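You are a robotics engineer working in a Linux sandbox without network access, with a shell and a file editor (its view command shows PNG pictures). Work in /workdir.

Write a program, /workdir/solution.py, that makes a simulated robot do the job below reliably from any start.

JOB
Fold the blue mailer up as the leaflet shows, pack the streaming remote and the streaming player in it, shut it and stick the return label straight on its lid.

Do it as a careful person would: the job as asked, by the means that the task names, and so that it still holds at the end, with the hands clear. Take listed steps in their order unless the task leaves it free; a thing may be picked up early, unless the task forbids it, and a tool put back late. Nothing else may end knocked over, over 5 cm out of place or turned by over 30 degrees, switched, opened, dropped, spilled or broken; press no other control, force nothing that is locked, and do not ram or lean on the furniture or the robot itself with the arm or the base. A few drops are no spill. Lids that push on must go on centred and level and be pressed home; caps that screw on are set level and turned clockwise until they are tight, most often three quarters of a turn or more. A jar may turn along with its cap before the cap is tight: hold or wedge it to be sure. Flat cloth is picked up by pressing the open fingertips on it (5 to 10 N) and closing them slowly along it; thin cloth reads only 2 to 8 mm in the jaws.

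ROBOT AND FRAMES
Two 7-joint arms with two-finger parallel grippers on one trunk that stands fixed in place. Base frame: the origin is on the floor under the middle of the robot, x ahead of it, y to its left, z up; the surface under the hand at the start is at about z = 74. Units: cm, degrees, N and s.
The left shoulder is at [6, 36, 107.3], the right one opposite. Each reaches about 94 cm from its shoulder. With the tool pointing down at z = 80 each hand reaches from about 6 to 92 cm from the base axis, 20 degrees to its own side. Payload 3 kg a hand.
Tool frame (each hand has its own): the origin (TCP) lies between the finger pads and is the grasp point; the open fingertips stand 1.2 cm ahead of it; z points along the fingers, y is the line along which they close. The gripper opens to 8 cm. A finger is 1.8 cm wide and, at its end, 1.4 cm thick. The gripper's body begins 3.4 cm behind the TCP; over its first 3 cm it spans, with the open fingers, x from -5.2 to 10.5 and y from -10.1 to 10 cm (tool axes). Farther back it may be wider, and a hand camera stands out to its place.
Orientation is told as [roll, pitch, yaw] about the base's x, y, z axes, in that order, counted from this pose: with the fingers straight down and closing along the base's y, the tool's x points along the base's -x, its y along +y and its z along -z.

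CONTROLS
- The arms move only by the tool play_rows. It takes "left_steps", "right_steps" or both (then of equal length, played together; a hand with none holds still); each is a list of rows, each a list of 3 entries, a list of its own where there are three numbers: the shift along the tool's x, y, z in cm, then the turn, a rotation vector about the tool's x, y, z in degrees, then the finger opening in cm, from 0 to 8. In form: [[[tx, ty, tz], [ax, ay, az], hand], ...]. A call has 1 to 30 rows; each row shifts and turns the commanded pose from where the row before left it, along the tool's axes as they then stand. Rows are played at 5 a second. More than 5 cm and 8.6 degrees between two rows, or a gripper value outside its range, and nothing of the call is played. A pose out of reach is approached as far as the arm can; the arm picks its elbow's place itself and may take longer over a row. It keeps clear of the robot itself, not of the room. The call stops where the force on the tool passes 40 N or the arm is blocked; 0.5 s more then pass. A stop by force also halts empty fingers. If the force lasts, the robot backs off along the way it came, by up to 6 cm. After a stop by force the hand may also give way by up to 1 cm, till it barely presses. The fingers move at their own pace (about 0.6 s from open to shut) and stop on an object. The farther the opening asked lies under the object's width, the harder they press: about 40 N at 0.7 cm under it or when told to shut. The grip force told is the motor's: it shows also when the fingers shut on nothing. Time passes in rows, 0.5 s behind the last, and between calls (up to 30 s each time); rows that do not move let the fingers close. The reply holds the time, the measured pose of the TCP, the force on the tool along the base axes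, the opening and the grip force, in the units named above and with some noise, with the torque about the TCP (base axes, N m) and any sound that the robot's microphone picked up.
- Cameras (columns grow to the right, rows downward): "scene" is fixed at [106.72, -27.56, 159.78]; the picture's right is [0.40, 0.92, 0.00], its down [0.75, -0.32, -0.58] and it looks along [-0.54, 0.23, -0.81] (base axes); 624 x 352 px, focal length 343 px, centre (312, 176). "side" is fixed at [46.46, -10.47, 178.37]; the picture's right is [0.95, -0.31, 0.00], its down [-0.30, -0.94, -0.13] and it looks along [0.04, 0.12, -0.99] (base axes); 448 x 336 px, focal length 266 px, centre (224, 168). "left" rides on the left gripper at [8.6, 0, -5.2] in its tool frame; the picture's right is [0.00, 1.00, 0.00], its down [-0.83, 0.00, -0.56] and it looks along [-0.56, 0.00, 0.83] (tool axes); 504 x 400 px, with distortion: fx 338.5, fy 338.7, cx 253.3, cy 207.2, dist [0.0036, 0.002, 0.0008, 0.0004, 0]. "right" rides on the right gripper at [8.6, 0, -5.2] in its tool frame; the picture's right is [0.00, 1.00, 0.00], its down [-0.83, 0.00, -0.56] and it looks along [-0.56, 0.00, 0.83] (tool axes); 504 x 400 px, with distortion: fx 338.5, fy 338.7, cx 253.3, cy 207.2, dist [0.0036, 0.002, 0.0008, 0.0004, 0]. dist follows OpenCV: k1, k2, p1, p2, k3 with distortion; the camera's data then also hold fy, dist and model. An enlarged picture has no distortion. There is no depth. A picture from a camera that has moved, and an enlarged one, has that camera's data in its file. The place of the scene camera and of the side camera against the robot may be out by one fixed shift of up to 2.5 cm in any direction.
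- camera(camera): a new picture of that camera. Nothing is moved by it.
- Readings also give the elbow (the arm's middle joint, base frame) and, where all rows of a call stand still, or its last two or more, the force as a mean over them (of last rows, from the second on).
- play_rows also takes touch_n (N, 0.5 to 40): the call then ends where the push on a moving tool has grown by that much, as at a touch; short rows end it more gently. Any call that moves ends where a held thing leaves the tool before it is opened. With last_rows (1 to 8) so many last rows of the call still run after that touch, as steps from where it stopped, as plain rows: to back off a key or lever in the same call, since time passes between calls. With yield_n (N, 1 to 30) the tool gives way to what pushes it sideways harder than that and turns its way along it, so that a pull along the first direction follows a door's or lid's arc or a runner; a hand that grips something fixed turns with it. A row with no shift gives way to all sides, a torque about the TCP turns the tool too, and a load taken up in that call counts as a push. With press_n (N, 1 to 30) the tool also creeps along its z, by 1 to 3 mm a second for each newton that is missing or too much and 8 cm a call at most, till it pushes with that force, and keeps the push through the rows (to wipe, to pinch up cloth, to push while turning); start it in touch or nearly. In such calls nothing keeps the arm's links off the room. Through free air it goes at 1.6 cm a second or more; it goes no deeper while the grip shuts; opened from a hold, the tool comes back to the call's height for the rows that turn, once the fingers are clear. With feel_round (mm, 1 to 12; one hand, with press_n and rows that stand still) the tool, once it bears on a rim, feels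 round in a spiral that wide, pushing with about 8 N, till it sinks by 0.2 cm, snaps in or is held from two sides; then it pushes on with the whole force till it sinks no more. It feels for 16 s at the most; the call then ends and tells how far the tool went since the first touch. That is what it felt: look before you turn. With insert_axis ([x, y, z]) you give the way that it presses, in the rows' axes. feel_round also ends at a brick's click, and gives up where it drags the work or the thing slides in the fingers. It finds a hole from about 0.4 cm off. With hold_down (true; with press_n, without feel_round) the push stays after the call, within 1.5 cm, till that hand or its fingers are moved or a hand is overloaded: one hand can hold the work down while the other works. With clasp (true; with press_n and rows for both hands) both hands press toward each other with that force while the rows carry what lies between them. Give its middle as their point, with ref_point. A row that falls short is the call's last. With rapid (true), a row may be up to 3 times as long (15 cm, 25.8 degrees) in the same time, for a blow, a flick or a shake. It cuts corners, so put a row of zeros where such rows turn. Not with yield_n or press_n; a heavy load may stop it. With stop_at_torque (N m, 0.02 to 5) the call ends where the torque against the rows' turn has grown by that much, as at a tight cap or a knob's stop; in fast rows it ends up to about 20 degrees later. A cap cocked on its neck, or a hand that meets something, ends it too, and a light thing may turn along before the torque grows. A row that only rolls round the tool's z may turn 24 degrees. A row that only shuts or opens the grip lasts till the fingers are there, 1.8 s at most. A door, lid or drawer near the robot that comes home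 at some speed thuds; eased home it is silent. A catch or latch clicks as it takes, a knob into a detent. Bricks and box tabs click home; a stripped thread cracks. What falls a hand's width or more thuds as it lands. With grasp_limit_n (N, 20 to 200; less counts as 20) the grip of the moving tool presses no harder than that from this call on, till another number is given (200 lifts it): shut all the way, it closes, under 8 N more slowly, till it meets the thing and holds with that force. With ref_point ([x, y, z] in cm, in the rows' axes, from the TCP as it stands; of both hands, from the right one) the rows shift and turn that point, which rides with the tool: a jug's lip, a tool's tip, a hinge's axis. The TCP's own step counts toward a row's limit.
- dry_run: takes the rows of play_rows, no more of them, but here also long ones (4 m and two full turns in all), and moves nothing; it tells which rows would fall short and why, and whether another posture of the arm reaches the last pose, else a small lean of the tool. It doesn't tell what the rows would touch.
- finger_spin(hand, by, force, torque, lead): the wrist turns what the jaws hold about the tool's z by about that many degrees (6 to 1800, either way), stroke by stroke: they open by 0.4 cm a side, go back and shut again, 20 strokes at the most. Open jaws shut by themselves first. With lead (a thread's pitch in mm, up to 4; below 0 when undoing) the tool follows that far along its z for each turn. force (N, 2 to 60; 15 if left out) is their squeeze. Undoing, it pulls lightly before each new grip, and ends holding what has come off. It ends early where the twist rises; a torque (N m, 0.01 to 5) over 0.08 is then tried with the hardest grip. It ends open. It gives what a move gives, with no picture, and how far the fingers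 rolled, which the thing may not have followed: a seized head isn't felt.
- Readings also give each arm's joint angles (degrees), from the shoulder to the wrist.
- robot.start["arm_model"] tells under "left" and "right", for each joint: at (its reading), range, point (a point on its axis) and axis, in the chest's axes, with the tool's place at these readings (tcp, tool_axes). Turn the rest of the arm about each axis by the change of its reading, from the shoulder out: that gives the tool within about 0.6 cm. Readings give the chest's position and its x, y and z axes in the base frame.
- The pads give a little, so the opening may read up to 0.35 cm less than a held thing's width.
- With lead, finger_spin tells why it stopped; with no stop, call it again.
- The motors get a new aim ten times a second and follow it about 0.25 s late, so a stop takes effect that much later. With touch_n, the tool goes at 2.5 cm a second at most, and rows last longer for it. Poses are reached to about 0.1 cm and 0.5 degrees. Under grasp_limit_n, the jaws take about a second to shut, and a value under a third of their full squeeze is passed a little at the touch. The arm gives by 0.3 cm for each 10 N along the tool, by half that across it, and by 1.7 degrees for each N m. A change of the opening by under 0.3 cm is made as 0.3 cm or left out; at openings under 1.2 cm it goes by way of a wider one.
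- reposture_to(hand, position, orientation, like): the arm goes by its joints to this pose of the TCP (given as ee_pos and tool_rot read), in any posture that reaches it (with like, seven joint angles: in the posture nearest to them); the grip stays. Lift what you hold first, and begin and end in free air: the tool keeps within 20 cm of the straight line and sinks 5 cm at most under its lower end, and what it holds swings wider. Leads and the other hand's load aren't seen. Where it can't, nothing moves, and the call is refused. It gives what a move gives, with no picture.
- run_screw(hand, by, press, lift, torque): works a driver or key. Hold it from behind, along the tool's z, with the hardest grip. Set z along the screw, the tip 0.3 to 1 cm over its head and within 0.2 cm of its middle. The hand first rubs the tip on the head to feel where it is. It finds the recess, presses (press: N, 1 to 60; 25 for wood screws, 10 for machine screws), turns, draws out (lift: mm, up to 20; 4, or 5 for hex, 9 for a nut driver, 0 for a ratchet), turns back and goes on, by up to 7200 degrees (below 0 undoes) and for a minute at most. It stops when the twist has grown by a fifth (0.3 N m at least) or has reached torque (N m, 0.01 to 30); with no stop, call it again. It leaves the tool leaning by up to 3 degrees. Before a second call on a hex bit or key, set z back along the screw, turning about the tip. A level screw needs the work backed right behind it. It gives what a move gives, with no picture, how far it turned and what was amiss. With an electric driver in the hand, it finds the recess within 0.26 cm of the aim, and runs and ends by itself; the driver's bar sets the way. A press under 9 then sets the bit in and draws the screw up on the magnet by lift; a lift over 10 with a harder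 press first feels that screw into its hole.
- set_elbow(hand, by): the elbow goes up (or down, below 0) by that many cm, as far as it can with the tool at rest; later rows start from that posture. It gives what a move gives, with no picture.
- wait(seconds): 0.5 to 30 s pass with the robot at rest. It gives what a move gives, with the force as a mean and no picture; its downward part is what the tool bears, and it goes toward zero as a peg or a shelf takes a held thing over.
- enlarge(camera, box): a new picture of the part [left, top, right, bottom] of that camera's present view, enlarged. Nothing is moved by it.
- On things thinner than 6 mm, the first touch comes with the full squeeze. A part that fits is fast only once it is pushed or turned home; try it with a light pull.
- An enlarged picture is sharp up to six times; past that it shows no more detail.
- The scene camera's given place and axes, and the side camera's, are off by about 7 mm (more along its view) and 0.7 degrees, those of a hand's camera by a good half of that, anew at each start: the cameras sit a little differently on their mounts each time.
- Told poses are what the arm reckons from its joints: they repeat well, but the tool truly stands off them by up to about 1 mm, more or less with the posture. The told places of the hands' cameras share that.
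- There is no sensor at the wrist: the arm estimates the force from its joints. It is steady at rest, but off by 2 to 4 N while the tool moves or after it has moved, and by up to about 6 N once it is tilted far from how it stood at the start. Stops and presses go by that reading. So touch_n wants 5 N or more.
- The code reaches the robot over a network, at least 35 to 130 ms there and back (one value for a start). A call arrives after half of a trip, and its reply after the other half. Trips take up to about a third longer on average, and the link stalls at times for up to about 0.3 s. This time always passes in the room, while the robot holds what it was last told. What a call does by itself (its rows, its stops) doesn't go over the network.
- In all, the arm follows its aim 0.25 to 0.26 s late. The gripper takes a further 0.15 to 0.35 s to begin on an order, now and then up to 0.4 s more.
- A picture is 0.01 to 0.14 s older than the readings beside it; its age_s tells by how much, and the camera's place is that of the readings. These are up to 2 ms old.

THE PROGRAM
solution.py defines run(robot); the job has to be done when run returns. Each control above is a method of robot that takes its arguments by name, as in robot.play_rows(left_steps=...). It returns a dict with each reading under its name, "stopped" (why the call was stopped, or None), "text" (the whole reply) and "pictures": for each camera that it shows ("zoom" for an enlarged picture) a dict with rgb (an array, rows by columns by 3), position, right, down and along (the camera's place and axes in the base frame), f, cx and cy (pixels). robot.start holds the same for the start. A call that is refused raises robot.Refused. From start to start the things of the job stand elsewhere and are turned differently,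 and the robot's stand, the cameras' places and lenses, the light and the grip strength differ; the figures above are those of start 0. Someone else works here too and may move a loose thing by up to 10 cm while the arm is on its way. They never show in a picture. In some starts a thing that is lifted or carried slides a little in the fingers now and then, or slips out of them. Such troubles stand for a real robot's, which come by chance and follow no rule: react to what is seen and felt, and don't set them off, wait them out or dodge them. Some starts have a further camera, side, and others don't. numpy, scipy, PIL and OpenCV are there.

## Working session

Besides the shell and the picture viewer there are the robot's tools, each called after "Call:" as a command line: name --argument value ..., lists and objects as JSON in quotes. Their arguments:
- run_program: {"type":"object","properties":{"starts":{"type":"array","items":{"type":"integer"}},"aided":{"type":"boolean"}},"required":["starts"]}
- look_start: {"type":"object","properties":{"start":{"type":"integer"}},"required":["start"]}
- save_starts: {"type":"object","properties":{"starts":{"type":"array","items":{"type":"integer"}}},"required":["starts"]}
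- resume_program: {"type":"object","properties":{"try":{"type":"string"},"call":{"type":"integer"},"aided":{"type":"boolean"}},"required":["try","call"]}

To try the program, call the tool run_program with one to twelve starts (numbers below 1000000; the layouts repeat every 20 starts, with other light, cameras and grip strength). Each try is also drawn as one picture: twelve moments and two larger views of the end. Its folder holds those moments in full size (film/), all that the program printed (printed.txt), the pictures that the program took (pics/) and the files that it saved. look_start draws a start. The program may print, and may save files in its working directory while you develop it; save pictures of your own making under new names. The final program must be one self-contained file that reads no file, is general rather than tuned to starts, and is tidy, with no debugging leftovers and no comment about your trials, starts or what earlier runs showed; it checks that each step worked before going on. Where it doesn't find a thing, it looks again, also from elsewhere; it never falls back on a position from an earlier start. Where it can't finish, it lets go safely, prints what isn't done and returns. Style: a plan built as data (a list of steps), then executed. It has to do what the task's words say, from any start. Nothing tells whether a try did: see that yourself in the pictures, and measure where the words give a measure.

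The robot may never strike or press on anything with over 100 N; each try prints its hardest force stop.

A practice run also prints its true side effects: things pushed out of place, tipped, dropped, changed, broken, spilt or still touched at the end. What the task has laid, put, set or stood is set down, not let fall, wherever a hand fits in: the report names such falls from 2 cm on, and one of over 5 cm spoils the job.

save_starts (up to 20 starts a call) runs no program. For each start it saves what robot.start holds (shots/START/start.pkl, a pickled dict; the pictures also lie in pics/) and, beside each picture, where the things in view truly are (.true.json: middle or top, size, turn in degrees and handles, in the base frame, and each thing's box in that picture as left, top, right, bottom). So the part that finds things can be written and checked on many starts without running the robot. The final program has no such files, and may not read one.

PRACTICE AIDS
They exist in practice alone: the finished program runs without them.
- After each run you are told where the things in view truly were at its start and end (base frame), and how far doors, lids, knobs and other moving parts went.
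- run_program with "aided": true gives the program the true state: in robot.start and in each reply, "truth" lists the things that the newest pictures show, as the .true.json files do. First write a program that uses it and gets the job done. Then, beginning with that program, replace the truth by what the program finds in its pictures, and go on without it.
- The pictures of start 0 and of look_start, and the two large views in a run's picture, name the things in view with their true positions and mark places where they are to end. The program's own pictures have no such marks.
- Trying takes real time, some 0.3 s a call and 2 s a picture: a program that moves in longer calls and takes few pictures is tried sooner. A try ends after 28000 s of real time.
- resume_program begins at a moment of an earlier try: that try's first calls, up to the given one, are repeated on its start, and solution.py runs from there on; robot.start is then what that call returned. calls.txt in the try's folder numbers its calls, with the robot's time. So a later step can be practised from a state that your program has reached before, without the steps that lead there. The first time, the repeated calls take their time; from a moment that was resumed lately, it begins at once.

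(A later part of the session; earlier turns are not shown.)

View /workdir/v/a.png

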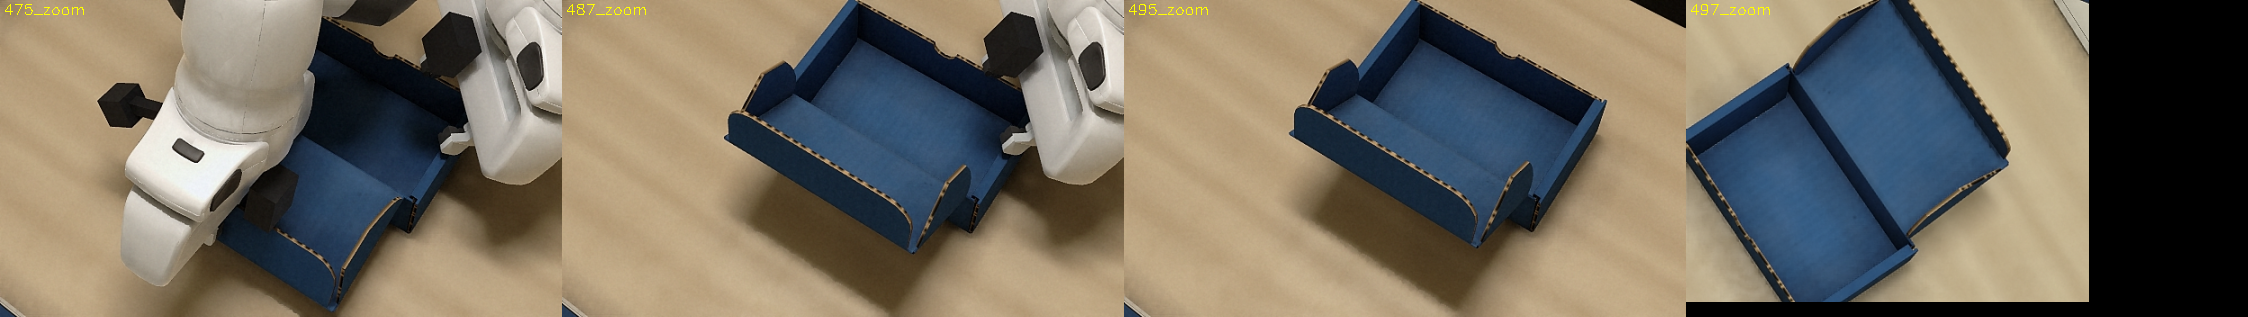

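```bash
cd /workdir && ls && cat src/a_core.py
```

```text
__pycache__
e1.py
f1.py
f2.py
f3
fake.py
geo.py
k1.py
k2.py
kin.py
lg
lib0.py
mk
mk.sh
mont.py
ov.py
ov2.py
pics
rect.py
runs
s1.py
s2.py
s3.py
shots
sil.py
solution.py
src
start0
truth.py
v
import re

import numpy as np
import cv2
from scipy.spatial.transform import Rotation

HANDS = ('left', 'right')
SIDE = {'left': 1, 'right': -1}
HAND = {1: 'left', -1: 'right'}
X, Y, Z = np.eye(3)
DOWN = np.diag([-1.0, 1.0, -1.0])
TIP = 1.2           # fingertips ahead of the TCP


class Trouble(Exception):
    """A step did not come out as it should."""


def vec(*a):
    return np.array(a, float)


def cs(deg):
    return np.cos(np.radians(deg)), np.sin(np.radians(deg))


def rot(axis, deg):
    axis = np.asarray(axis, float)
    return Rotation.from_rotvec(axis / np.linalg.norm(axis) * np.radians(deg)).as_matrix()


def ori(yaw=0.0, lean=0.0, to=0.0):
    """Fingers down, turned by yaw; then the body leaned by `lean` toward the azimuth `to`."""
    c, s = cs(to)
    return rot([-s, c, 0], lean) @ rot(Z, yaw) @ DOWN


def wrap(deg, middle=0.0, period=360.0):
    return (deg - middle + period / 2) % period - period / 2 + middle


class Frame:
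    """A place and a turn about the vertical."""

    def __init__(self, origin, yaw):
        self.o, self.yaw, self.M = np.array(origin, float), float(yaw), rot(Z, yaw)

    def point(self, p):
        return self.o + np.asarray(p, float) @ self.M.T

    def local(self, p):
        return (np.asarray(p, float) - self.o) @ self.M

    def pose(self, tip, R, grip):
        return self.point(tip), self.M @ R, grip

    def sub(self, origin, yaw):
        return Frame(self.point(origin), self.yaw + yaw)


def at(place, R, grip, part):
    """The pose that puts `part` (tool axes, from between the fingertips) at `place`."""
    return np.asarray(place, float) - R @ np.asarray(part, float), R, grip


def shifted(pose, by, grip=None):
    return pose[0] + np.asarray(by, float), pose[1], pose[2] if grip is None else grip


def tcp(pose):
    return pose[0] - TIP * pose[1][:, 2]


def row(a, b):
    """The row that takes a hand from one pose to the next."""
    spin = Rotation.from_matrix(a[1].T @ b[1]).as_rotvec(degrees=True)
    return [((tcp(b) - tcp(a)) @ a[1]).round(5).tolist(), spin.round(5).tolist(), float(np.clip(b[2], 0, 8))]


class Arms:
    """Both arms. A pose is (point between the fingertips, tool axes, opening) in the base frame."""

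    def __init__(self, robot):
        self.robot, self.reply = robot, robot.start
        self.pose = {h: self.measured(h) for h in HANDS}

    def measured(self, h):
        R = Rotation.from_euler('xyz', self.reply[h + '_tool_rot'], degrees=True).as_matrix() @ DOWN
        return np.array(self.reply[h + '_ee_pos']) + TIP * R[:, 2], R, float(np.clip(self.width(h), 0, 8))

    def width(self, h):
        return self.reply[h + '_gripper_width']

    def force(self, h):
        return np.array(self.reply[h + '_contact_force'])

    def resync(self, h):
        self.pose[h] = self.measured(h)[:2] + (self.pose[h][2],)

    def split(self, paths, step, turn):
        """The poses of each path, one for each row, with all hands in step."""
        paths = {h: [p] if isinstance(p, tuple) else list(p) for h, p in paths.items()}
        poses = {h: [self.pose[h]] for h in paths}
        for k in range(max(map(len, paths.values()))):
            legs = {h: (poses[h][-1], path[min(k, len(path) - 1)]) for h, path in paths.items()}
            spins = {h: Rotation.from_matrix(a[1].T @ b[1]).as_rotvec() for h, (a, b) in legs.items()}
            n = int(np.ceil(max(max(np.linalg.norm(tcp(b) - tcp(a)) / step, np.degrees(np.linalg.norm(spins[h])) / turn, 1)
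                                for h, (a, b) in legs.items())))
            for h, ((p, R, g), (q, _, opening)) in legs.items():
                poses[h] += [(p + (q - p) * f, R @ Rotation.from_rotvec(spins[h] * f).as_matrix(), g + (opening - g) * f)
                             for f in np.arange(1, n + 1) / n]
        return {h: path[1:] for h, path in poses.items()}

    def play(self, paths, step=3.0, turn=8.0, rest=0, again=0, **options):
        """Take each hand through its poses, going on `again` times after a stop. Returns why it stopped for good, or None."""
        poses = {h: path + path[-1:] * rest for h, path in self.split(paths, step, turn).items()}
        while all(poses.values()):
            rows = {h + '_steps': [row(a, b) for a, b in zip([self.pose[h]] + path, path[:30])] for h, path in poses.items()}
            self.reply = self.robot.play_rows(**rows, **options)
            short = re.search(r'out of reach.*', self.reply['text'])
            stopped = self.reply['stopped'] or short and short[0]
            found = re.search(r'row (\d+)', stopped or '')
            done = int(found[1]) - 1 if found else 30
            for h, path in poses.items():
                self.pose[h], poses[h] = path[:done + bool(found)][-1], path[done:]
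            if stopped:
                for h in poses:
                    self.resync(h)
                again -= 0.1 if 'held thing' in stopped else 1
                if short or not found or again <= -1:
                    return stopped
                poses = {h: lead + poses[h][1:] for h, lead in self.split({h: p[0] for h, p in poses.items()}, 0.3, 2.0).items()}
        return None

    def both(self, paths, **options):
        """A move that has to run to its end."""
        stopped = self.play(paths, **options)
        if stopped:
            raise Trouble(stopped)

    def move(self, h, path, **options):
        self.both({h: path}, **options)

    def settle(self, h, path, **options):
        """A move that ends in free air, where the measured place is taken as the commanded one."""
        self.move(h, path, rest=2, **options)
        self.pose[h] = (self.measured(h)[0],) + self.pose[h][1:]

    def grip(self, h, opening, **options):
        self.move(h, self.pose[h][:2] + (opening,), rest=2, **options)

    def rise(self, h, height):
        p, R, g = self.pose[h]
        if p[2] < height - 0.5:
            self.play({h: (vec(p[0], p[1], height), R, g)}, step=4.0, again=2)

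    def park(self, h, height):
        """Up to `height`, then by the joints to the side, which also leaves the wrist unflipped."""
        goal = vec(46, 44 * SIDE[h], 106), ori(), 8.0
        if np.linalg.norm(self.pose[h][0] - goal[0]) > 1:
            self.rise(h, height)
            self.reply = self.robot.reposture_to(hand=h, position=tcp(goal).tolist(), orientation=[0, 0, 0],
                                                 like=[-11, -18, 0, 142, 0, 56, -11])
            self.resync(h)
            self.settle(h, goal)

    @staticmethod
    def heading(h, R):
        """The tool's yaw, counted within the range that this wrist turns through."""
        x, y, z, w = Rotation.from_matrix(R @ DOWN).as_quat()
        return wrap(np.degrees(2 * np.arctan2(z, w)), -105.0 * SIDE[h])

    def travel(self, h, goal, height):
        """Up to `height`, across while turning the way the wrist allows, and down to the goal."""
        self.rise(h, height)
        if abs(self.reply[h + '_joint angles'][4]) > 100:
            self.park(h, height)
        top, R, g = self.pose[h]
        q, S, opening = goal
        over = vec(q[0], q[1], max(q[2], height))
        a, b = self.heading(h, R), self.heading(h, S)
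        lean = [Rotation.from_matrix(T @ ori(yaw).T).as_rotvec() for T, yaw in ((R, a), (S, b))]
        n = int(abs(b - a) // 45) + 1
        path = []
        for f in np.arange(1, n + 1) / n:
            tilt = Rotation.from_rotvec(lean[0] + (lean[1] - lean[0]) * f).as_matrix()
            path.append((top + (over - top) * f, tilt @ ori(a + (b - a) * f), opening))
        self.settle(h, path + [goal], step=4.0)
```

```bash
cd /workdir && cat src/d_steps.py
```

```text
FINGER = 0.9        # half a finger's width
PAD = 1.8           # length of a finger's pad
TABLE = 74.0
FRONT, BACK, SIDE_FOLD = -5.41, 5.39, 9.33
HIGH, UPRIGHT = (6.0, 3.8, 29), (3.1, 3.8, 0)      # holds on the front wall: along, height, lean
CORNER = vec(-2.6, 6.6, 6.35), ori(-50, 30, 140), 6.0       # a fingertip each on the front and the side wall
SIDE_TOP = vec(-3.4, 8.9, 6.6), rot(Y, -15) @ ori(-90, 30, 90), 0.0


def through(*knots, pitch):
    """Rows of numbers that run through the knots, in steps of at most `pitch` in each column."""
    rows = [np.array(knots[0], float)]
    for a, b in zip(knots, knots[1:]):
        n = int(np.max(np.abs(np.subtract(b, a)) / pitch)) + 1
        rows += list(np.linspace(a, b, n + 1)[1:])
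    return rows


class Flap:
    """A flap seen from its hinge: x runs along the hinge, y out along the flat flap."""

    def __init__(self, frame, length, opening, lead=1, flip=False):
        self.frame, self.length, self.opening, self.lead, self.flip = frame, length, opening, lead, flip

    def corner(self, finger, out, z, yaw=0.0, roll=0.0, lean=0.0, up=0.0):
        """The pose with one finger's inward corner (or a point `up` its side) at (out, z)."""
        w = finger * self.lead * (self.opening / 2 + 1.3)
        R = rot(X, -lean) @ rot(Z, -self.lead * yaw) @ rot(Y, -self.lead * roll) @ ori(-90)
        tip = vec(w * cs(yaw)[0], out, z) - R @ vec(-FINGER, w, -up)
        return self.frame.pose(tip, R @ rot(Z, 180 * self.flip), self.opening)

    def edge(self, angle, lean, up, off=0.0):
        """The pose with the flap's edge, at `angle`, lying `up` the side of the fingers."""
        c, s = cs(angle)
        return self.corner(0, self.length * c + off, 0.15 + self.length * s, lean=lean, up=up)

    def arc(self, *knots, pitch=4.0):
        """Poses that push the flap's outer face; each knot is (angle, radius, lean, yaw)."""
        path = []
        for angle, radius, lean, yaw in through(*knots, pitch=(pitch, 1, 5, 6)):
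            c, s = cs(angle)
            path.append(self.corner(0, radius * c + 0.15 * s, 0.15 + radius * s - 0.15 * c, yaw, 0, lean))
        return path


class Job:
    def __init__(self, robot):
        self.robot, self.arms = robot, Arms(robot)
        self.clear = TABLE + 13

    def park(self, h):
        self.arms.park(h, self.clear + 2)

    def hold_down(self, h, tip, R, opening, force=14.0):
        """Press the card on the table at `tip` (box frame) and keep pressing."""
        arms = self.arms
        low = np.abs(R[2, 0]) * FINGER + np.abs(R[2, 1]) * (opening / 2 + 1.4)
        pose = self.box.pose(vec(*tip, 0.4 + low), R, opening)
        arms.travel(h, shifted(pose, 1.2 * Z), self.clear)
        arms.move(h, pose, step=0.15, rest=1)
        arms.move(h, pose, rest=8, press_n=force, hold_down=True)

    def let_up(self, h, by=4.0):
        self.arms.resync(h)
        self.arms.settle(h, shifted(self.arms.pose[h], by * Z), step=1.0)

    def on_side(self, s, tip, R, opening):
        """A pose given for the box's left side, mirrored if s is -1."""
        mirror = np.diag([1.0, s, 1.0])
        return self.box.pose(mirror @ tip, mirror @ R @ mirror, opening)

    def astride_front(self, s, angle, opening=0.0, twist=0.0):
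        """The hand at the end s of the front wall, with the wall standing at `angle`."""
        fold = rot(Y, angle - 90)
        along, height, outward = self.grasp
        return self.on_side(s, vec(FRONT, along, 0.15) + height * fold @ Z, fold @ rot(Z, twist) @ ori(-90, outward, 90), opening)

    def pinch_front(self, s, grasp=HIGH):
        """Take the front wall by its faces."""
        arms, h = self.arms, HAND[s]
        self.grasp = grasp
        self.held = float(np.clip(self.angle['front'], 73, 89))
        pose = self.astride_front(s, self.held, 5.0)
        arms.travel(h, shifted(pose, -(8.3 - grasp[1]) * pose[1][:, 2]), self.clear)
        low = shifted(pose, grasp[1] * (cs(min(self.angle['front'], self.held))[1] - cs(self.held)[1]) * Z)
        arms.settle(h, low, step=1.0)
        arms.move(h, [low[:2] + (g,) for g in (4, 3, 2, 1.2)])
        arms.grip(h, 0.0)
        arms.move(h, [shifted(pose, 0.4 * Z, 0.0)] * 3 + [pose[:2] + (0.0,)], step=0.2, rest=1); self.st('shut')
        if not 0.1 < arms.width(h) < 0.6 and not self.fake:
            raise Trouble('the front wall is not between the fingers')
        self.holder = s

    def hand_over(self):
        """The free hand takes the front wall before the other lets go of it."""
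        arms, s = self.arms, -self.holder
        h, pose = HAND[s], self.astride_front(s, self.held, 4.0)
        arms.travel(h, shifted(pose, -8 * pose[1][:, 2]), self.clear)
        arms.settle(h, pose, step=1.0)
        arms.move(h, [pose[:2] + (g,) for g in (3, 2, 1.2)])
        arms.grip(h, 0.0); self.st('both'); self.truth('both')
        self.unpinch()
        self.holder = s

    def astride_tuck(self, s, back, lid, tuck, opening=0.0):
        """The hand on the tuck flap's edge, with the three creases below it at these angles."""
        along, height, outward = self.grasp
        u, z = vec(BACK, 0.15) + vec(5.91, 10.47, height) @ np.transpose(cs(np.cumsum([back, lid, tuck])))
        return self.on_side(s, vec(u, along, z), rot(Y, 90 - back - lid - tuck) @ ori(-90, outward, 90), opening)

    def pinch_tuck(self, s, grasp=(5.4, 3.0, 25)):
        arms, h = self.arms, HAND[s]
        self.chain, self.grasp = (self.angle['back'], self.angle['lid'], 0.0), grasp
        pose = self.astride_tuck(s, *self.chain, 8.0)
        arms.travel(h, shifted(pose, -(7 - grasp[1]) * pose[1][:, 2]), self.clear)
        arms.settle(h, pose, step=1.0)
        arms.move(h, [pose[:2] + (g,) for g in (7, 6, 5, 4, 3, 2, 1.2)])
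        arms.grip(h, 0.0)
        if not 0.1 < arms.width(h) < 0.6 and not self.fake:
            raise Trouble('the tuck flap is not between the fingers')
        self.holder = s

    def bend_lid(self, *chain, n=12):
        """The holding hand's poses that bring the three creases to these angles."""
        rows, self.chain = np.linspace(self.chain, chain, n + 1)[1:], chain
        return [self.astride_tuck(self.holder, *r) for r in rows]

    def crease_front(self):
        arms = self.arms
        flap = Flap(self.box.sub((FRONT, -4, 0), 90), 5.8, 0.0)
        push = flap.arc((35, 5, 0, 0), (186, 5, 0, 0), pitch=3)
        arms.travel('right', push[0], self.clear)
        arms.play({'right': push}, rest=2); self.st('creased'); self.truth('creased')
        arms.move('right', push[-4:8:-2])

    def lean_front(self, angle):
        rows = through((self.held,), (angle,), pitch=4)
        self.arms.move(HAND[self.holder], [self.astride_front(self.holder, a) for a, in rows], rest=1)
        self.held = angle

    def slide(self, *goals):
        """Draw the pinched box over the table through these places."""
        path = []
        for row in through(*[(*f.o, f.yaw) for f in (self.box, *goals)], pitch=(0.7, 0.7, 1, 2.5))[1:]:
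            self.box = Frame(row[:3], row[3])
            path.append(self.astride_front(self.holder, self.held))
        self.arms.move(HAND[self.holder], path, rest=1)

    def unpinch(self):
        arms, h = self.arms, HAND[self.holder]
        arms.move(h, [arms.pose[h][:2] + (g,) for g in (1, 2, 3, 4, 5)], rest=2)
        arms.settle(h, shifted(arms.pose[h], -5 * arms.pose[h][1][:, 2]), step=1.5)
        self.holder = None

    def drag(self, *goals):
        """Draw the flat blank over the table with a fingertip on each outer wall."""
        arms = self.arms

        def poses(box, z):
            return {h: (box.point((0, 12.3 * SIDE[h], z)), ori(-90 * SIDE[h]), 0.0) for h in HANDS}

        for h in HANDS:
            arms.travel(h, poses(self.box, 1.5)[h], self.clear)
        arms.both(poses(self.box, 0.0), step=0.2, rest=2); self.st('pressed')
        frames = [self.box, *goals]
        rows = through(*[(*f.o, f.yaw) for f in frames], pitch=(0.45, 0.45, 1, 1.5))[1:]
        arms.both({h: [poses(Frame(r[:3], r[3]), 0.0)[h] for r in rows] for h in HANDS}, rest=1); self.st('dragged')
        arms.both(poses(goals[-1], 3.0), step=0.5)
        self.box = goals[-1]

    # ------------------------------------------------------------ folding

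    def raise_front(self):
        """One finger holds the floor while the other, beyond the table's edge, rolls the wall up."""
        arms, h, inner = self.arms, 'left', 2.0

        def pose(lean, opening, z=-0.4, back=0.0):
            heel = 1.4 * (lean > 0)
            place = (FRONT + inner + heel - back, 3.2, z)
            return self.box.pose(*at(place, ori(-90, lean, 0), opening, (0, opening / 2 + heel, 0)))

        def bearing(angle):
            """The pose with the upper corner of the outer pad on the wall, 5 cm from its crease."""
            leans = np.arange(-17, 30.1, 0.5)
            (c, s), (cos, sin), heel = cs(leans), cs(angle), 1.4 * (leans > 0)
            u, z = inner + heel + PAD * s, PAD * c
            span = (u * sin + z * cos + 0.15) / np.maximum(c * sin - s * cos, 1e-3)
            k = np.argmin(np.abs((z + span * s) * sin - (u - span * c) * cos - 5.0))
            return pose(leans[k], float(np.clip(span[k] - heel[k], 1.4, 8)))

        arms.travel(h, pose(-17, 8, 6, 1.6), self.clear)
        arms.move(h, [pose(-17, 8, 0.9, 1.6), pose(-17, 8, 0.7)], step=0.8)
        arms.move(h, pose(-17, 8), step=0.2, rest=1); self.st('down')
        arms.move(h, pose(-17, 7.2), rest=3); self.st('closed')
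        arms.move(h, [bearing(a) for a in range(4, 61, 3)], rest=1); self.st('58'); self.truth('58')
        arms.move(h, [bearing(a) for a in range(61, 92, 3)], rest=1); self.st('91'); self.truth('91')
        arms.move(h, [bearing(a) for a in range(94, 119, 3)], rest=2); self.st('118'); self.truth('118')
        arms.move(h, [pose(*r) for r in through((30, 1.6, -0.4), (28, 5, -0.1), (18, 8, 0.5), pitch=(2, .5, 1))], rest=2); self.st('open')
        arms.settle(h, pose(18, 8, 7), step=1.0)

    def raise_back(self):
        """Tip the blank over the table's edge so that the lid rises, get under it and bend it up."""
        arms, h = self.arms, 'left'
        press = self.box.pose(vec(0.5, 4, -0.05), ori(-90), 6.0)
        arms.travel(h, shifted(press, 1.5 * Z), self.clear)
        arms.move(h, press, step=0.2, rest=1); self.st('pressed')
        way = vec(self.edge + 0.5 - self.box.o[0], 0, 0)
        level = shifted(press, way * 1.1)
        arms.move(h, level, step=0.4, rest=1); self.st('drawn'); self.see('drawn')
        edge = vec(self.edge, 0, TABLE)
        tipped = [(edge + rot(Y, -a) @ (level[0] - edge), rot(Y, -a) @ level[1], 6.0) for a in range(13)]
        arms.move(h, tipped, rest=1); self.st('tipped'); self.truth('tipped')
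        flap = Flap(self.box.sub((BACK, -4, 0), -90), 21.66, 0.0, lead=-1, flip=True)
        arms.travel('right', flap.edge(7, 18, 1.5, 2.0), self.clear)
        arms.move('right', flap.edge(7, 18, 1.5), step=0.5); self.st('under')
        arms.move('right', flap.edge(14, 20, 2.2), step=0.5)
        arms.move(h, tipped[::-1], rest=1); self.st('level'); self.truth('level')
        lift = [flap.edge(b, 20 + (b - 14) * 0.25, 2.2, -0.3) for b in np.arange(14, 53, 2)]
        arms.move('right', lift); self.st(52); self.truth(52)
        arms.move('right', lift[::-2] + [flap.edge(12, 18, 2.2, 2.0)]); self.truth('down')
        self.park('right')
        way = vec(max(self.edge + 2, 41) - self.box.o[0], 0, 0)
        arms.move(h, shifted(level, way * 1.1), step=0.4, rest=1); self.st('drawn'); self.see('drawn')
        self.let_up(h, 7)

    def crease_back(self):
        arms = self.arms
        self.hold_down('left', (0, 17.5), ori(-90, 20, 90), 7.0, 20); self.see('held')
        flap = Flap(self.box.sub((BACK, 0, 0), -90), 21.66, 0.0, lead=-1, flip=True)
        arms.travel('right', flap.edge(7, 16, 1.5, 2.0), self.clear)
        arms.move('right', flap.edge(7, 16, 1.5), step=0.5)
        arms.move('right', [flap.edge(b, 16 + (b - 8) * 0.22, 2.2, -0.3) for b in np.arange(10, 63, 2.5)]); self.st(62); self.truth(62)
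        arms.move('right', flap.arc((64, 19.3, 28, 0), (100, 18.6, 30, 0), pitch=2.5)); self.st(100); self.truth(100)
        arms.move('right', flap.arc((100, 18.6, 30, 0), (112, 13, 30, 0), (130, 13, 15, 0), pitch=2.5)); self.st(130); self.truth(130)
        arms.move('right', flap.arc((130, 13, 15, 0), (149, 13, 15, 0), pitch=2.5)); self.st(149); self.truth(149)
        arms.move('right', flap.arc((149, 13, 15, 0), (130, 13, 15, 0), (112, 13, 30, 0), (95, 19, 30, 0), (66, 19.5, 28, 0), (62, 25, 15, 0)))
        self.clear = TABLE + 26
        self.let_up('left')

    def fold_back_ear(self, s):
        """Turn the ear in with the rear pad, passing under the lid's wing."""
        wall = rot(Y, 90 - self.angle['back'])

        def pose(angle, radius, yaw, lean, opening, z, tilt):
            c, n = cs(angle)
            edge = -FINGER * np.clip((angle - 90) / 30, 0, 1)
            place = vec(BACK, 9, 0.15) + wall @ vec(0.15 * c - radius * n, radius * c + 0.15 * n, z)
            return self.on_side(s, *at(place, rot(X, -tilt) @ ori(yaw - 90, lean, yaw + 90), opening, (edge, opening / 2, 0)))

        arms, h = self.arms, HAND[s]
        knots = ((-22, 4.4, 0, 25, 8, 1.4, 0), (0, 3.9, 0, 25, 8, 1.2, 0), (25, 4, 32, 20, 8, 1.2, 0), (50, 4, 60, 9, 6.5, 1.3, 0),
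                 (75, 4, 78, 7, 3.5, 1.8, 10), (100, 4, 85, 7, 2, 2.3, 22), (122, 3.9, 88, 7, 1.8, 2.5, 26), (170, 3.9, 90, 7, 1.8, 2.5, 26))
        start = pose(*knots[0])
        arms.travel(h, shifted(start, self.box.M @ vec(0, 3.5 * s, 5)), self.clear)
        arms.move(h, [shifted(start, self.box.M @ vec(0, 2 * s, 0)), start], step=1.0); self.st('at')
        arms.move(h, [pose(*r) for r in through(*knots, pitch=(5, 1, 6, 5, 1, 1, 4))]); self.st(knots[-1][0]); self.truth()
        arms.move(h, [pose(*r) for r in through(knots[-1], knots[-2], (85, 4, 85, 7, 3, 3, 20), (80, 4, 85, 7, 3, 7.5, 15), pitch=(8, 1, 6, 5, 1, 1, 4))])

    def fold_front_ear(self, s):
        """Turn the ear in with the shut fingers."""
        wall = rot(Y, self.held - 90)

        def pose(angle, z):
            c, n = cs(angle)
            off = 0.15 + 1.4 * abs(c) + FINGER * abs(n)
            place = vec(FRONT, 9, 0.15) + wall @ vec(3.5 * n - off * c, 3.5 * c + off * n, z)
            return self.on_side(s, place, ori(-90, 12, 90), 0.0)

        arms, h = self.arms, HAND[s]
        arms.travel(h, pose(-75, 8), self.clear)
        arms.move(h, pose(-75, 2.2), step=1.0)
        arms.move(h, [pose(*r) for r in through((-75, 2.2), (145, 2.2), pitch=(5, 1))]); self.truth()
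        arms.move(h, [pose(*r) for r in through((145, 2.2), (70, 2.2), (50, 4), (50, 8), pitch=(8, 1))])

    def raise_side(self, s):
        """Roll the box so that the side flap leaves the table, get a pad under it and stand it up."""
        arms, h, holder = self.arms, HAND[s], HAND[-s]
        level, pivot = arms.pose[holder], self.box.point((0, -SIDE_FOLD * s, 0))
        turns = [rot(self.box.M[:, 0], s * a) for a in np.linspace(0, 7, 8)]
        rolled = [(pivot + R @ (level[0] - pivot), R @ level[1], 0.0) for R in turns]

        def pose(angle, radius, lean, opening):
            c, n = cs(angle)
            place = vec(-0.3, SIDE_FOLD + radius * c + 0.15 * n, 0.15 + radius * n - 0.15 * c)
            return self.on_side(s, *at(place, ori(0, lean, 90), opening, (0, opening / 2, -PAD)))

        arms.move(holder, rolled, rest=1); self.st('rolled'); self.truth('rolled')
        start = pose(15, 11.6, 38, 8)
        out = self.box.M @ vec(0, 2.5 * s, 0)
        arms.travel(h, shifted(start, out + 3 * Z), self.clear)
        arms.move(h, [shifted(start, out - 0.4 * Z), shifted(start, -0.4 * Z), pose(19, 11.3, 38, 8)], step=0.5); self.st('under')
        arms.move(holder, rolled[::-1], rest=1); self.st('level'); self.truth('level')
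        knots = (19, 11.3, 38, 8), (45, 10.3, 32, 6), (70, 10, 20, 3.5), (96, 10, 10, 2.5)
        arms.move(h, [pose(*r) for r in through(*knots, pitch=(3, 1, 5, 1))]); self.truth()
        arms.move(h, [pose(*r) for r in through(knots[3], knots[2], (40, 11, 25, 7), (40, 17, 25, 7), pitch=(5, 1.5, 5, 1))])

    def roll_side(self, s, erect):
        """Stand the side flap up again and roll its inner wall over the ears."""
        arms, h = self.arms, HAND[s]

        def pose(outer, inner, radius, lean):
            (a, b), (c, n), (cos, sin) = cs(outer), cs(outer + inner), cs(lean)
            half = cs(outer + inner / 2)
            top = vec(SIDE_FOLD + 5.91 * a + 0.66 * half[0], 0.15 + 5.91 * b + 0.66 * half[1])
            v, z = top + radius * vec(c, n) + (0.15 + 1.4 * max(0, n * cos + c * sin)) * vec(n, -c)
            opening = 5.2 if inner < 85 else min(5.2, (SIDE_FOLD + 0.15 - v) / cos)
            return self.on_side(s, *at((-1.6, v, z), rot(Y, -8) @ ori(0, lean, 90), opening, (0, -opening / 2, 0)))

        def sweep(*knots):
            return [pose(*r) for r in through(*knots, pitch=(3, 4, 1, 3))]

        start = pose(28, 0, 5.5, 28)
        arms.travel(h, shifted(start, self.box.M @ vec(0, 2 * s, 5)), self.clear)
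        arms.move(h, sweep((28, 0, 5.5, 28), (60, 0, 4.2, 28), (90, 10, 3.8, 28)), rest=2); self.st('up'); self.truth()
        arms.move(h, sweep((90, 10, 3.8, 28), (90, 70, 3.6, 28)), rest=2); self.st(70); self.truth()
        over = {h: sweep((90, 70, 3.6, 28), (90, 100, 3.6, 25))}
        if erect:
            over[HAND[-s]] = self.bend_lid(93, 16, 7, n=len(over[h]))
        arms.both(over, step=0.6, rest=2); self.st(100); self.truth()
        arms.move(h, sweep((90, 100, 3.6, 25), (90, 135, 3.6, 15)), rest=2); self.st(135); self.truth()

    def latch_side(self, s):
        """Squeeze the double wall and rock the hand, which walks the tabs over the floor into their slots."""
        arms, h = self.arms, HAND[s]

        def pose(z, gap, lean, opening=None):
            tip, R, _ = at((-1.6, SIDE_FOLD + 0.15, z), rot(Y, -8) @ ori(0, lean, 90), gap, (0, gap / 2, 0))
            return self.on_side(s, tip, R, gap if opening is None else opening)

        arms.move(h, [pose(3.4, 4, 6), pose(1.9, 4, 0), pose(1.9, 3.4, 0), pose(1.9, 2.8, 0), pose(1.9, 2.2, 0)], step=0.4)
        for lean in (0, 6, 12, 16, 8) + (0, 6, 13, 6) * 8:
            width = min(arms.width(h), 2.4)
            arms.move(h, pose(1.9, max(width - 0.35, 0.95), lean, max(width - 0.8, 0)), turn=2, rest=2); self.st(lean)
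            if lean == 0 and arms.width(h) < 1.03:
                return
        if not self.fake:
            raise Trouble('the tabs have not clicked home')

    def leave_side(self, s):
        arms, h = self.arms, HAND[s]
        arms.grip(h, 3.5)
        arms.settle(h, shifted(arms.pose[h], -6 * arms.pose[h][1][:, 2]), step=1.0)

    def hold_rim(self, s, hold, force=25.0):
        """Press the box on the table by the tops of its walls."""
        arms, h = self.arms, HAND[s]
        pose = self.on_side(s, *hold)
        arms.travel(h, shifted(pose, 1.5 * Z), self.clear)
        arms.move(h, pose, step=0.15, rest=1)
        arms.move(h, pose, rest=10, press_n=force, hold_down=True, insert_axis=(-Z @ pose[1]).tolist()); self.st('rim')

    def fold_wing(self, s):
        """Turn the lid's wing in with the shut fingers, pushing near the lid's hinge."""
        lid = rot(Y, -self.angle['lid'])

        def pose(angle, radius, yaw, off=0.0):
            (c, n), R = cs(angle), rot(Z, yaw) @ ori(-90, 55, 90)
            normal = vec(c, n, 0)
            off += 0.15 + np.abs(normal @ R[:, :2]) @ (FINGER, 1.4)
            return self.on_side(s, vec(BACK, 8.2, 6.06) + lid @ (vec(-n, c, 0) * radius + off * normal + 4.5 * Z), lid @ R, 0.0)

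        arms, h = self.arms, HAND[s]
        knots = (0, 3.4, 0), (60, 3.9, 10), (100, 3.9, 15), (140, 3.7, 25), (185, 3.5, 30)
        arms.travel(h, pose(0, 7.5, 0, 1.0), self.clear)
        arms.move(h, [pose(0, 3.4, 0, 1.0)], step=1.0); self.st('at')
        for a, b in zip(knots, knots[1:]):
            arms.move(h, [pose(*r) for r in through(a, b, pitch=(4, 1, 5))]); self.st(b[0]); self.truth()
        arms.move(h, [pose(*r) for r in through((185, 3.5, 30, 0), (100, 3.9, 15, 0), (70, 3.9, 10, 0.5), (70, 3.9, 10, 4), pitch=(8, 1, 5, 1))])

    def crease_tuck(self, s):
        """Fold the tuck flap in while the same grip bends the lid back, out of the way."""
        arms, h = self.arms, HAND[s]
        self.pinch_tuck(s, (3.0, 1.0, 0)); self.st('pinched'); self.truth()
        for chain in ((88, -15, 30), (88, -40, 60), (88, -70, 90), (88, -100, 117)):
            arms.move(h, self.bend_lid(*chain), rest=1); self.st(chain); self.truth()
        self.zoom(c=(8,0,5))
        arms.move(h, self.bend_lid(88, -60, 62), rest=1); self.st('back'); self.truth()
        self.unpinch()

    # ------------------------------------------------------------ packing

    def pick(self, place, width, low):
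        """Take a thing across its width; `place` has its x along the thing's length."""
        arms, h = self.arms, 'left'
        pose = place.o + low * Z, ori(wrap(place.yaw, -90, 180)), min(width + 2.6, 8)
        arms.travel(h, shifted(pose, 3 * Z), self.clear)
        arms.settle(h, pose, step=0.8)
        arms.move(h, [pose[:2] + (width + g,) for g in (2, 1.4, 0.8, 0.4)])
        arms.grip(h, width - 1.2); self.st('gripped')
        arms.move(h, shifted(arms.pose[h], 1.0 * Z), step=0.4, rest=1); self.st('lifted')

    def put(self, width, z):
        arms, h = self.arms, 'left'

        def pose(u, z, opening=width - 1.2):
            return self.box.pose(vec(u, 0.8, z), ori(-90), opening)

        arms.travel(h, pose(-2.5, 8.2), TABLE + 8.2); self.st('over')
        arms.move(h, [pose(0, 8), pose(0, z + 1)], step=0.6); self.st('in'); self.truth()
        arms.play({h: pose(0, z)}, step=0.2, rest=1); self.st('down'); self.truth()
        arms.move(h, [pose(0, z, width + g) for g in (0, 0.6)], rest=3); self.truth('let go')
        arms.settle(h, [pose(0, 7.5, width + 0.6), pose(-2.5, 9, width + 0.6)], step=0.8)

    def shut_lid(self):
        """One finger brings the lid over; then the other turns the tuck flap in behind the front wall."""
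        arms, h = self.arms, 'left'

        def along(angle, length, off=0.0):
            c, n = cs(angle)
            return vec(off * c - length * n, 0, length * c + off * n)

        def crease(lid):
            return vec(BACK, 1.5, 6.06) + along(lid, 10.47)

        def behind(lid, drop, pitch):
            place = crease(lid) + (along(lid, -drop, 0.15) if lid > 0 else vec(0.15, 0, -drop))
            return self.box.pose(*at(place, rot(Y, -pitch) @ ori(-90), 8.0, (0, 4, 0)))

        def astride(lid, tuck, a, b):
            rear, front = crease(lid) + along(lid, -a, 0.15), crease(lid) + along(lid + tuck, b, 0.15)
            u, _, z = rear - front
            return self.box.pose((rear + front) / 2, rot(Y, -np.degrees(np.arctan2(z, u))) @ ori(-90), min(np.hypot(u, z), 8.0))

        start = behind(self.angle['lid'], -1.2, 0)
        arms.travel(h, shifted(start, self.box.M @ vec(2, 0, 5)), self.clear)
        arms.move(h, shifted(start, self.box.M @ vec(2, 0, 0)), step=1.0); self.st('behind')
        for knots in (((self.angle['lid'], -1.2, 0), (-30, 0.6, 0)), ((-30, 0.6, 0), (0, 2.5, 0), (18, 3.5, -5))):
            arms.move(h, [behind(*r) for r in through(*knots, pitch=(3, 1, 3))], rest=1); self.st(knots[-1]); self.truth()
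        self.let_up('right', 1.0)
        arms.move('right', shifted(arms.pose['right'], self.box.M @ vec(-3, -8, 4)), step=1.5); self.truth('alone')
        self.park('right')
        arms.move(h, [behind(*r) for r in through((18, 3.5, -5), (45, 4, -22), pitch=(2, 1, 3))], rest=1); self.st(45); self.truth()
        knots = (45, 50, 4, 4.3), (47, 85, 4, 4.3), (52, 113, 4, 3.6), (62, 114, 4, 3.0), (70, 112, 4, 2.4)
        for a, b in zip(knots, knots[1:]):
            arms.move(h, [astride(*r) for r in through(a, b, pitch=(1.5, 3, 1, 1))], rest=1); self.st(b); self.truth()
        self.zoom()
        last = astride(*knots[-1])
        rear = last[0] + last[1][:, 1] * last[2] / 2
        arms.move(h, at(rear, self.box.M @ ori(-90), 7.0, (0, 3.5, 0)), step=0.5, turn=3, rest=1); self.st('opened'); self.truth()
        arms.move(h, [self.box.pose(*at(crease(a) + along(a, -4, 0.15), ori(-90), 7.0, (0, 3.5, 0))) for a in range(70, 93, 2)], rest=2); self.st('shut'); self.truth()
        self.let_up(h, 6)
```

```bash
cd /workdir && cat src/z_dev.py src/y_run.py; cat mk lg
```

```text
# ---------------------------------------------------------------- development only
import builtins
np.set_printoptions(precision=2,suppress=True,linewidth=170)
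_f=open('log.txt','w')
def log(*a,**k): builtins.print(*a,**k,file=_f,flush=True)
SH={'left inner wall':'LI','left wall top':'LT','left outer wall':'LO','right inner wall':'RI','right wall top':'RT','right outer wall':'RO','front wall':'F','back wall':'B','lid':'lid','tuck flap':'tuck','left front ear':'LFE','right front ear':'RFE','left back ear':'LBE','right back ear':'RBE','left lid wing':'LW','right lid wing':'RW'}
PIV={'back wall':(5.39,0),'front wall':(-5.41,0),'left outer wall':(0,9.33),'right outer wall':(0,-9.33)}
class Count:
    "counts calls so that the log can name resume points"
    def __init__(s,r): s.r=r; s.n=0; s.start=r.start; s.Refused=r.Refused
    def __getattr__(s,k):
        f=getattr(s.r,k)
        def g(**kw):
            s.n+=1; out=f(**kw)
            if k=='reposture_to': log(f'    swing@{s.n}',kw['hand'][0],np.round(out[kw['hand']+'_joint angles']).astype(int),out['stopped'] or '')
            if k=='play_rows':
                if out['stopped']: log(f'  STOP@{s.n}',out['stopped'][:110])
                for h in HANDS:
                    q=out[h+'_joint angles']
                    if h+'_steps' in kw and (abs(q[4])>135 or abs(q[6])>175 or s.__dict__.get('joints')): log(f'    q@{s.n}',h[0],np.round(q).astype(int),np.round(out[h+'_elbow']).astype(int))
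                for l in out['text'].split('\n'):
                    if 'out of reach' in l: log('  >>',l[:200])
                if s.__dict__.get('loud'): log(len(kw.get('right_steps') or kw['left_steps']),out['text'])
                for l in out['text'].split('\n'):
                    if not l.startswith(('t:','left','right','chest','stop')): log('  >>',l[:160])
            return out
        return g
class Dev:
    T={}; A={}; k=0
    def truth(s,tag='',cams=('scene','side'),quiet=False):
        s.k+=1; A={}
        for c in cams:
            try: r=s.robot.camera(camera=c)
            except s.robot.Refused: continue
            tr=r['truth']
            if isinstance(tr,dict): tr=tr['things']
            for t in tr: t['_k']=s.k; s.T[t['name']]=t; A[t['name']]=t
        m=s.T['blue mailer']
        ang={SH[n[12:]]:t['now'] for n,t in A.items() if 'now' in t and n.startswith('blue')}; s.A.update(ang); s.fresh=ang
        a=[];b=[]
        if m['_k']==s.k: a.append((0,0));b.append(m['centre'][:2])
        for n,p in PIV.items():
            t=A.get('blue mailer '+n)
            if t: a.append(p);b.append(t['pivot'][:2])
        if len(a)>1:
            a=np.array(a,float);b=np.array(b); a0=a-a.mean(0);b0=b-b.mean(0)
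            th=np.degrees(np.arctan2((a0[:,0]*b0[:,1]-a0[:,1]*b0[:,0]).sum(),(a0*b0).sum())) if len(a)>2 or m['_k']!=s.k else m['yaw']+90
            s.tbox=Frame(vec(*(b.mean(0)-rot(Z,th)[:2,:2]@a.mean(0)),74),th)
        else: s.tbox=Frame(vec(*m['centre'][:2],74),m['yaw']+90)
        if not quiet: log(f'  <{tag} #{s.robot.n}>',' '.join(f"{n}={v:.0f}" for n,v in sorted(ang.items()) if abs(v)>1.6),'| box',s.tbox.o[:2],round(s.tbox.yaw,1),'z',m['centre'][2],'tilt',m['tilt'])
    def st(s,tag=''):
        a=s.arms
        log(f"[{tag} #{s.robot.n}]",*[f"{h[0]}:{s.box.local(a.measured(h)[0])} F{(a.force(h)@s.box.M).round(1)} g{a.width(h):.2f}" for h in HANDS if a.measured(h)[0][2]<97])
    def see(s,tag='',**k):
        s.truth(tag,**k); s.box=s.tbox
    def pic(s,cam,box=None):
        if box: s.robot.enlarge(camera=cam,box=box)
        else: s.robot.camera(camera=cam)
    def zoom(s,cam='scene',r=16,c=(0,0,3)):
        p=s.robot.camera(camera=cam)['pictures'][cam]; d=s.box.point(c)-p['position']; z=d@p['along']
        x,y=p['cx']+p['f']*(d@p['right'])/z,p['cy']+p['f']*(d@p['down'])/z; w=p['f']*r/z; H,W=p['rgb'].shape[:2]
        s.robot.enlarge(camera=cam,box=[int(max(0,x-w)),int(max(0,y-.8*w)),int(min(W,x+w)),int(min(H,y+.8*w))])
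    def need(s,n,lo,hi=999):
        assert lo<=s.A[n]<=hi,(n,s.A[n])
    fake=False; F0=88
    def see(s,tag='',**k):
        s.truth(tag,**k); s.box=s.tbox; s.angle={'front':s.fresh.get('F',s.F0),'back':s.A.get('B',66),'lid':s.A.get('lid',8)}
    def layout(s):
        E={(52.8,6.0):39.3,(44.9,.5):30.7,(47,-14.4):33,(55.6,.8):40.3,(58.1,-12.6):42,(57.1,1.3):41,(59.4,-23.2):46,(53.7,-3.8):40,(57.3,-11.6):38,(47.2,-4.2):33.7,(43.6,-6.7):27,(44.7,-10.8):29.3,(55.3,-5.3):36,(54.5,.2):36,(56.1,-2.4):40.7,(55.8,-1.7):37,(46.4,-9.3):29,(43.7,-13.6):26,(54.7,-3.6):41.7,(58.6,-4.1):42.7}
        s.edge=E[min(E,key=lambda k:np.hypot(*(s.box.o[:2]-k)))]
        s.lane=(s.T['return label']['centre'][1]+7+min(s.T[n]['centre'][1] for n in('streaming remote','streaming player') if n in s.T)-5)/2


def run(robot):
    robot=Count(robot)
    J=type('J',(Job,Dev),{})(robot); arms=J.arms
    J.see('start'); J.edge=36; J.clear=TABLE+26
    J.hold_rim(-1,SIDE_TOP,15); J.see('held')
    for c,yaw,w,low,z in (((47.3,25.4),-68+90,3.6,0.65,1.85),((65.1,24.0),-109+90,5.2,0.5,2.5)):
        J.pick(Frame((*c,74),yaw),w,low); J.put(w,z)
    J.park('left'); J.see('packed'); J.zoom(); log({k:v for k,v in J.T.items() if 'stream' in k})
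    J.angle['lid']=J.A.get('lid',-56); J.shut_lid(); J.park('left'); J.see('end'); J.zoom()
#!/bin/bash
cd /workdir/src; cat a_*.py $(ls b_*.py c_*.py 2>/dev/null) d_*.py z_dev.py ${1:-y_run.py} > /workdir/solution.py; python3 -m py_compile /workdir/solution.py
#!/bin/bash
n=$(ls -d /workdir/runs/* | tail -1 | xargs basename | cut -d_ -f1)
for d in /workdir/runs/${n}_*; do echo $d; cat $(find $d -name log.txt) | cut -c1-${1:-200}; done
```

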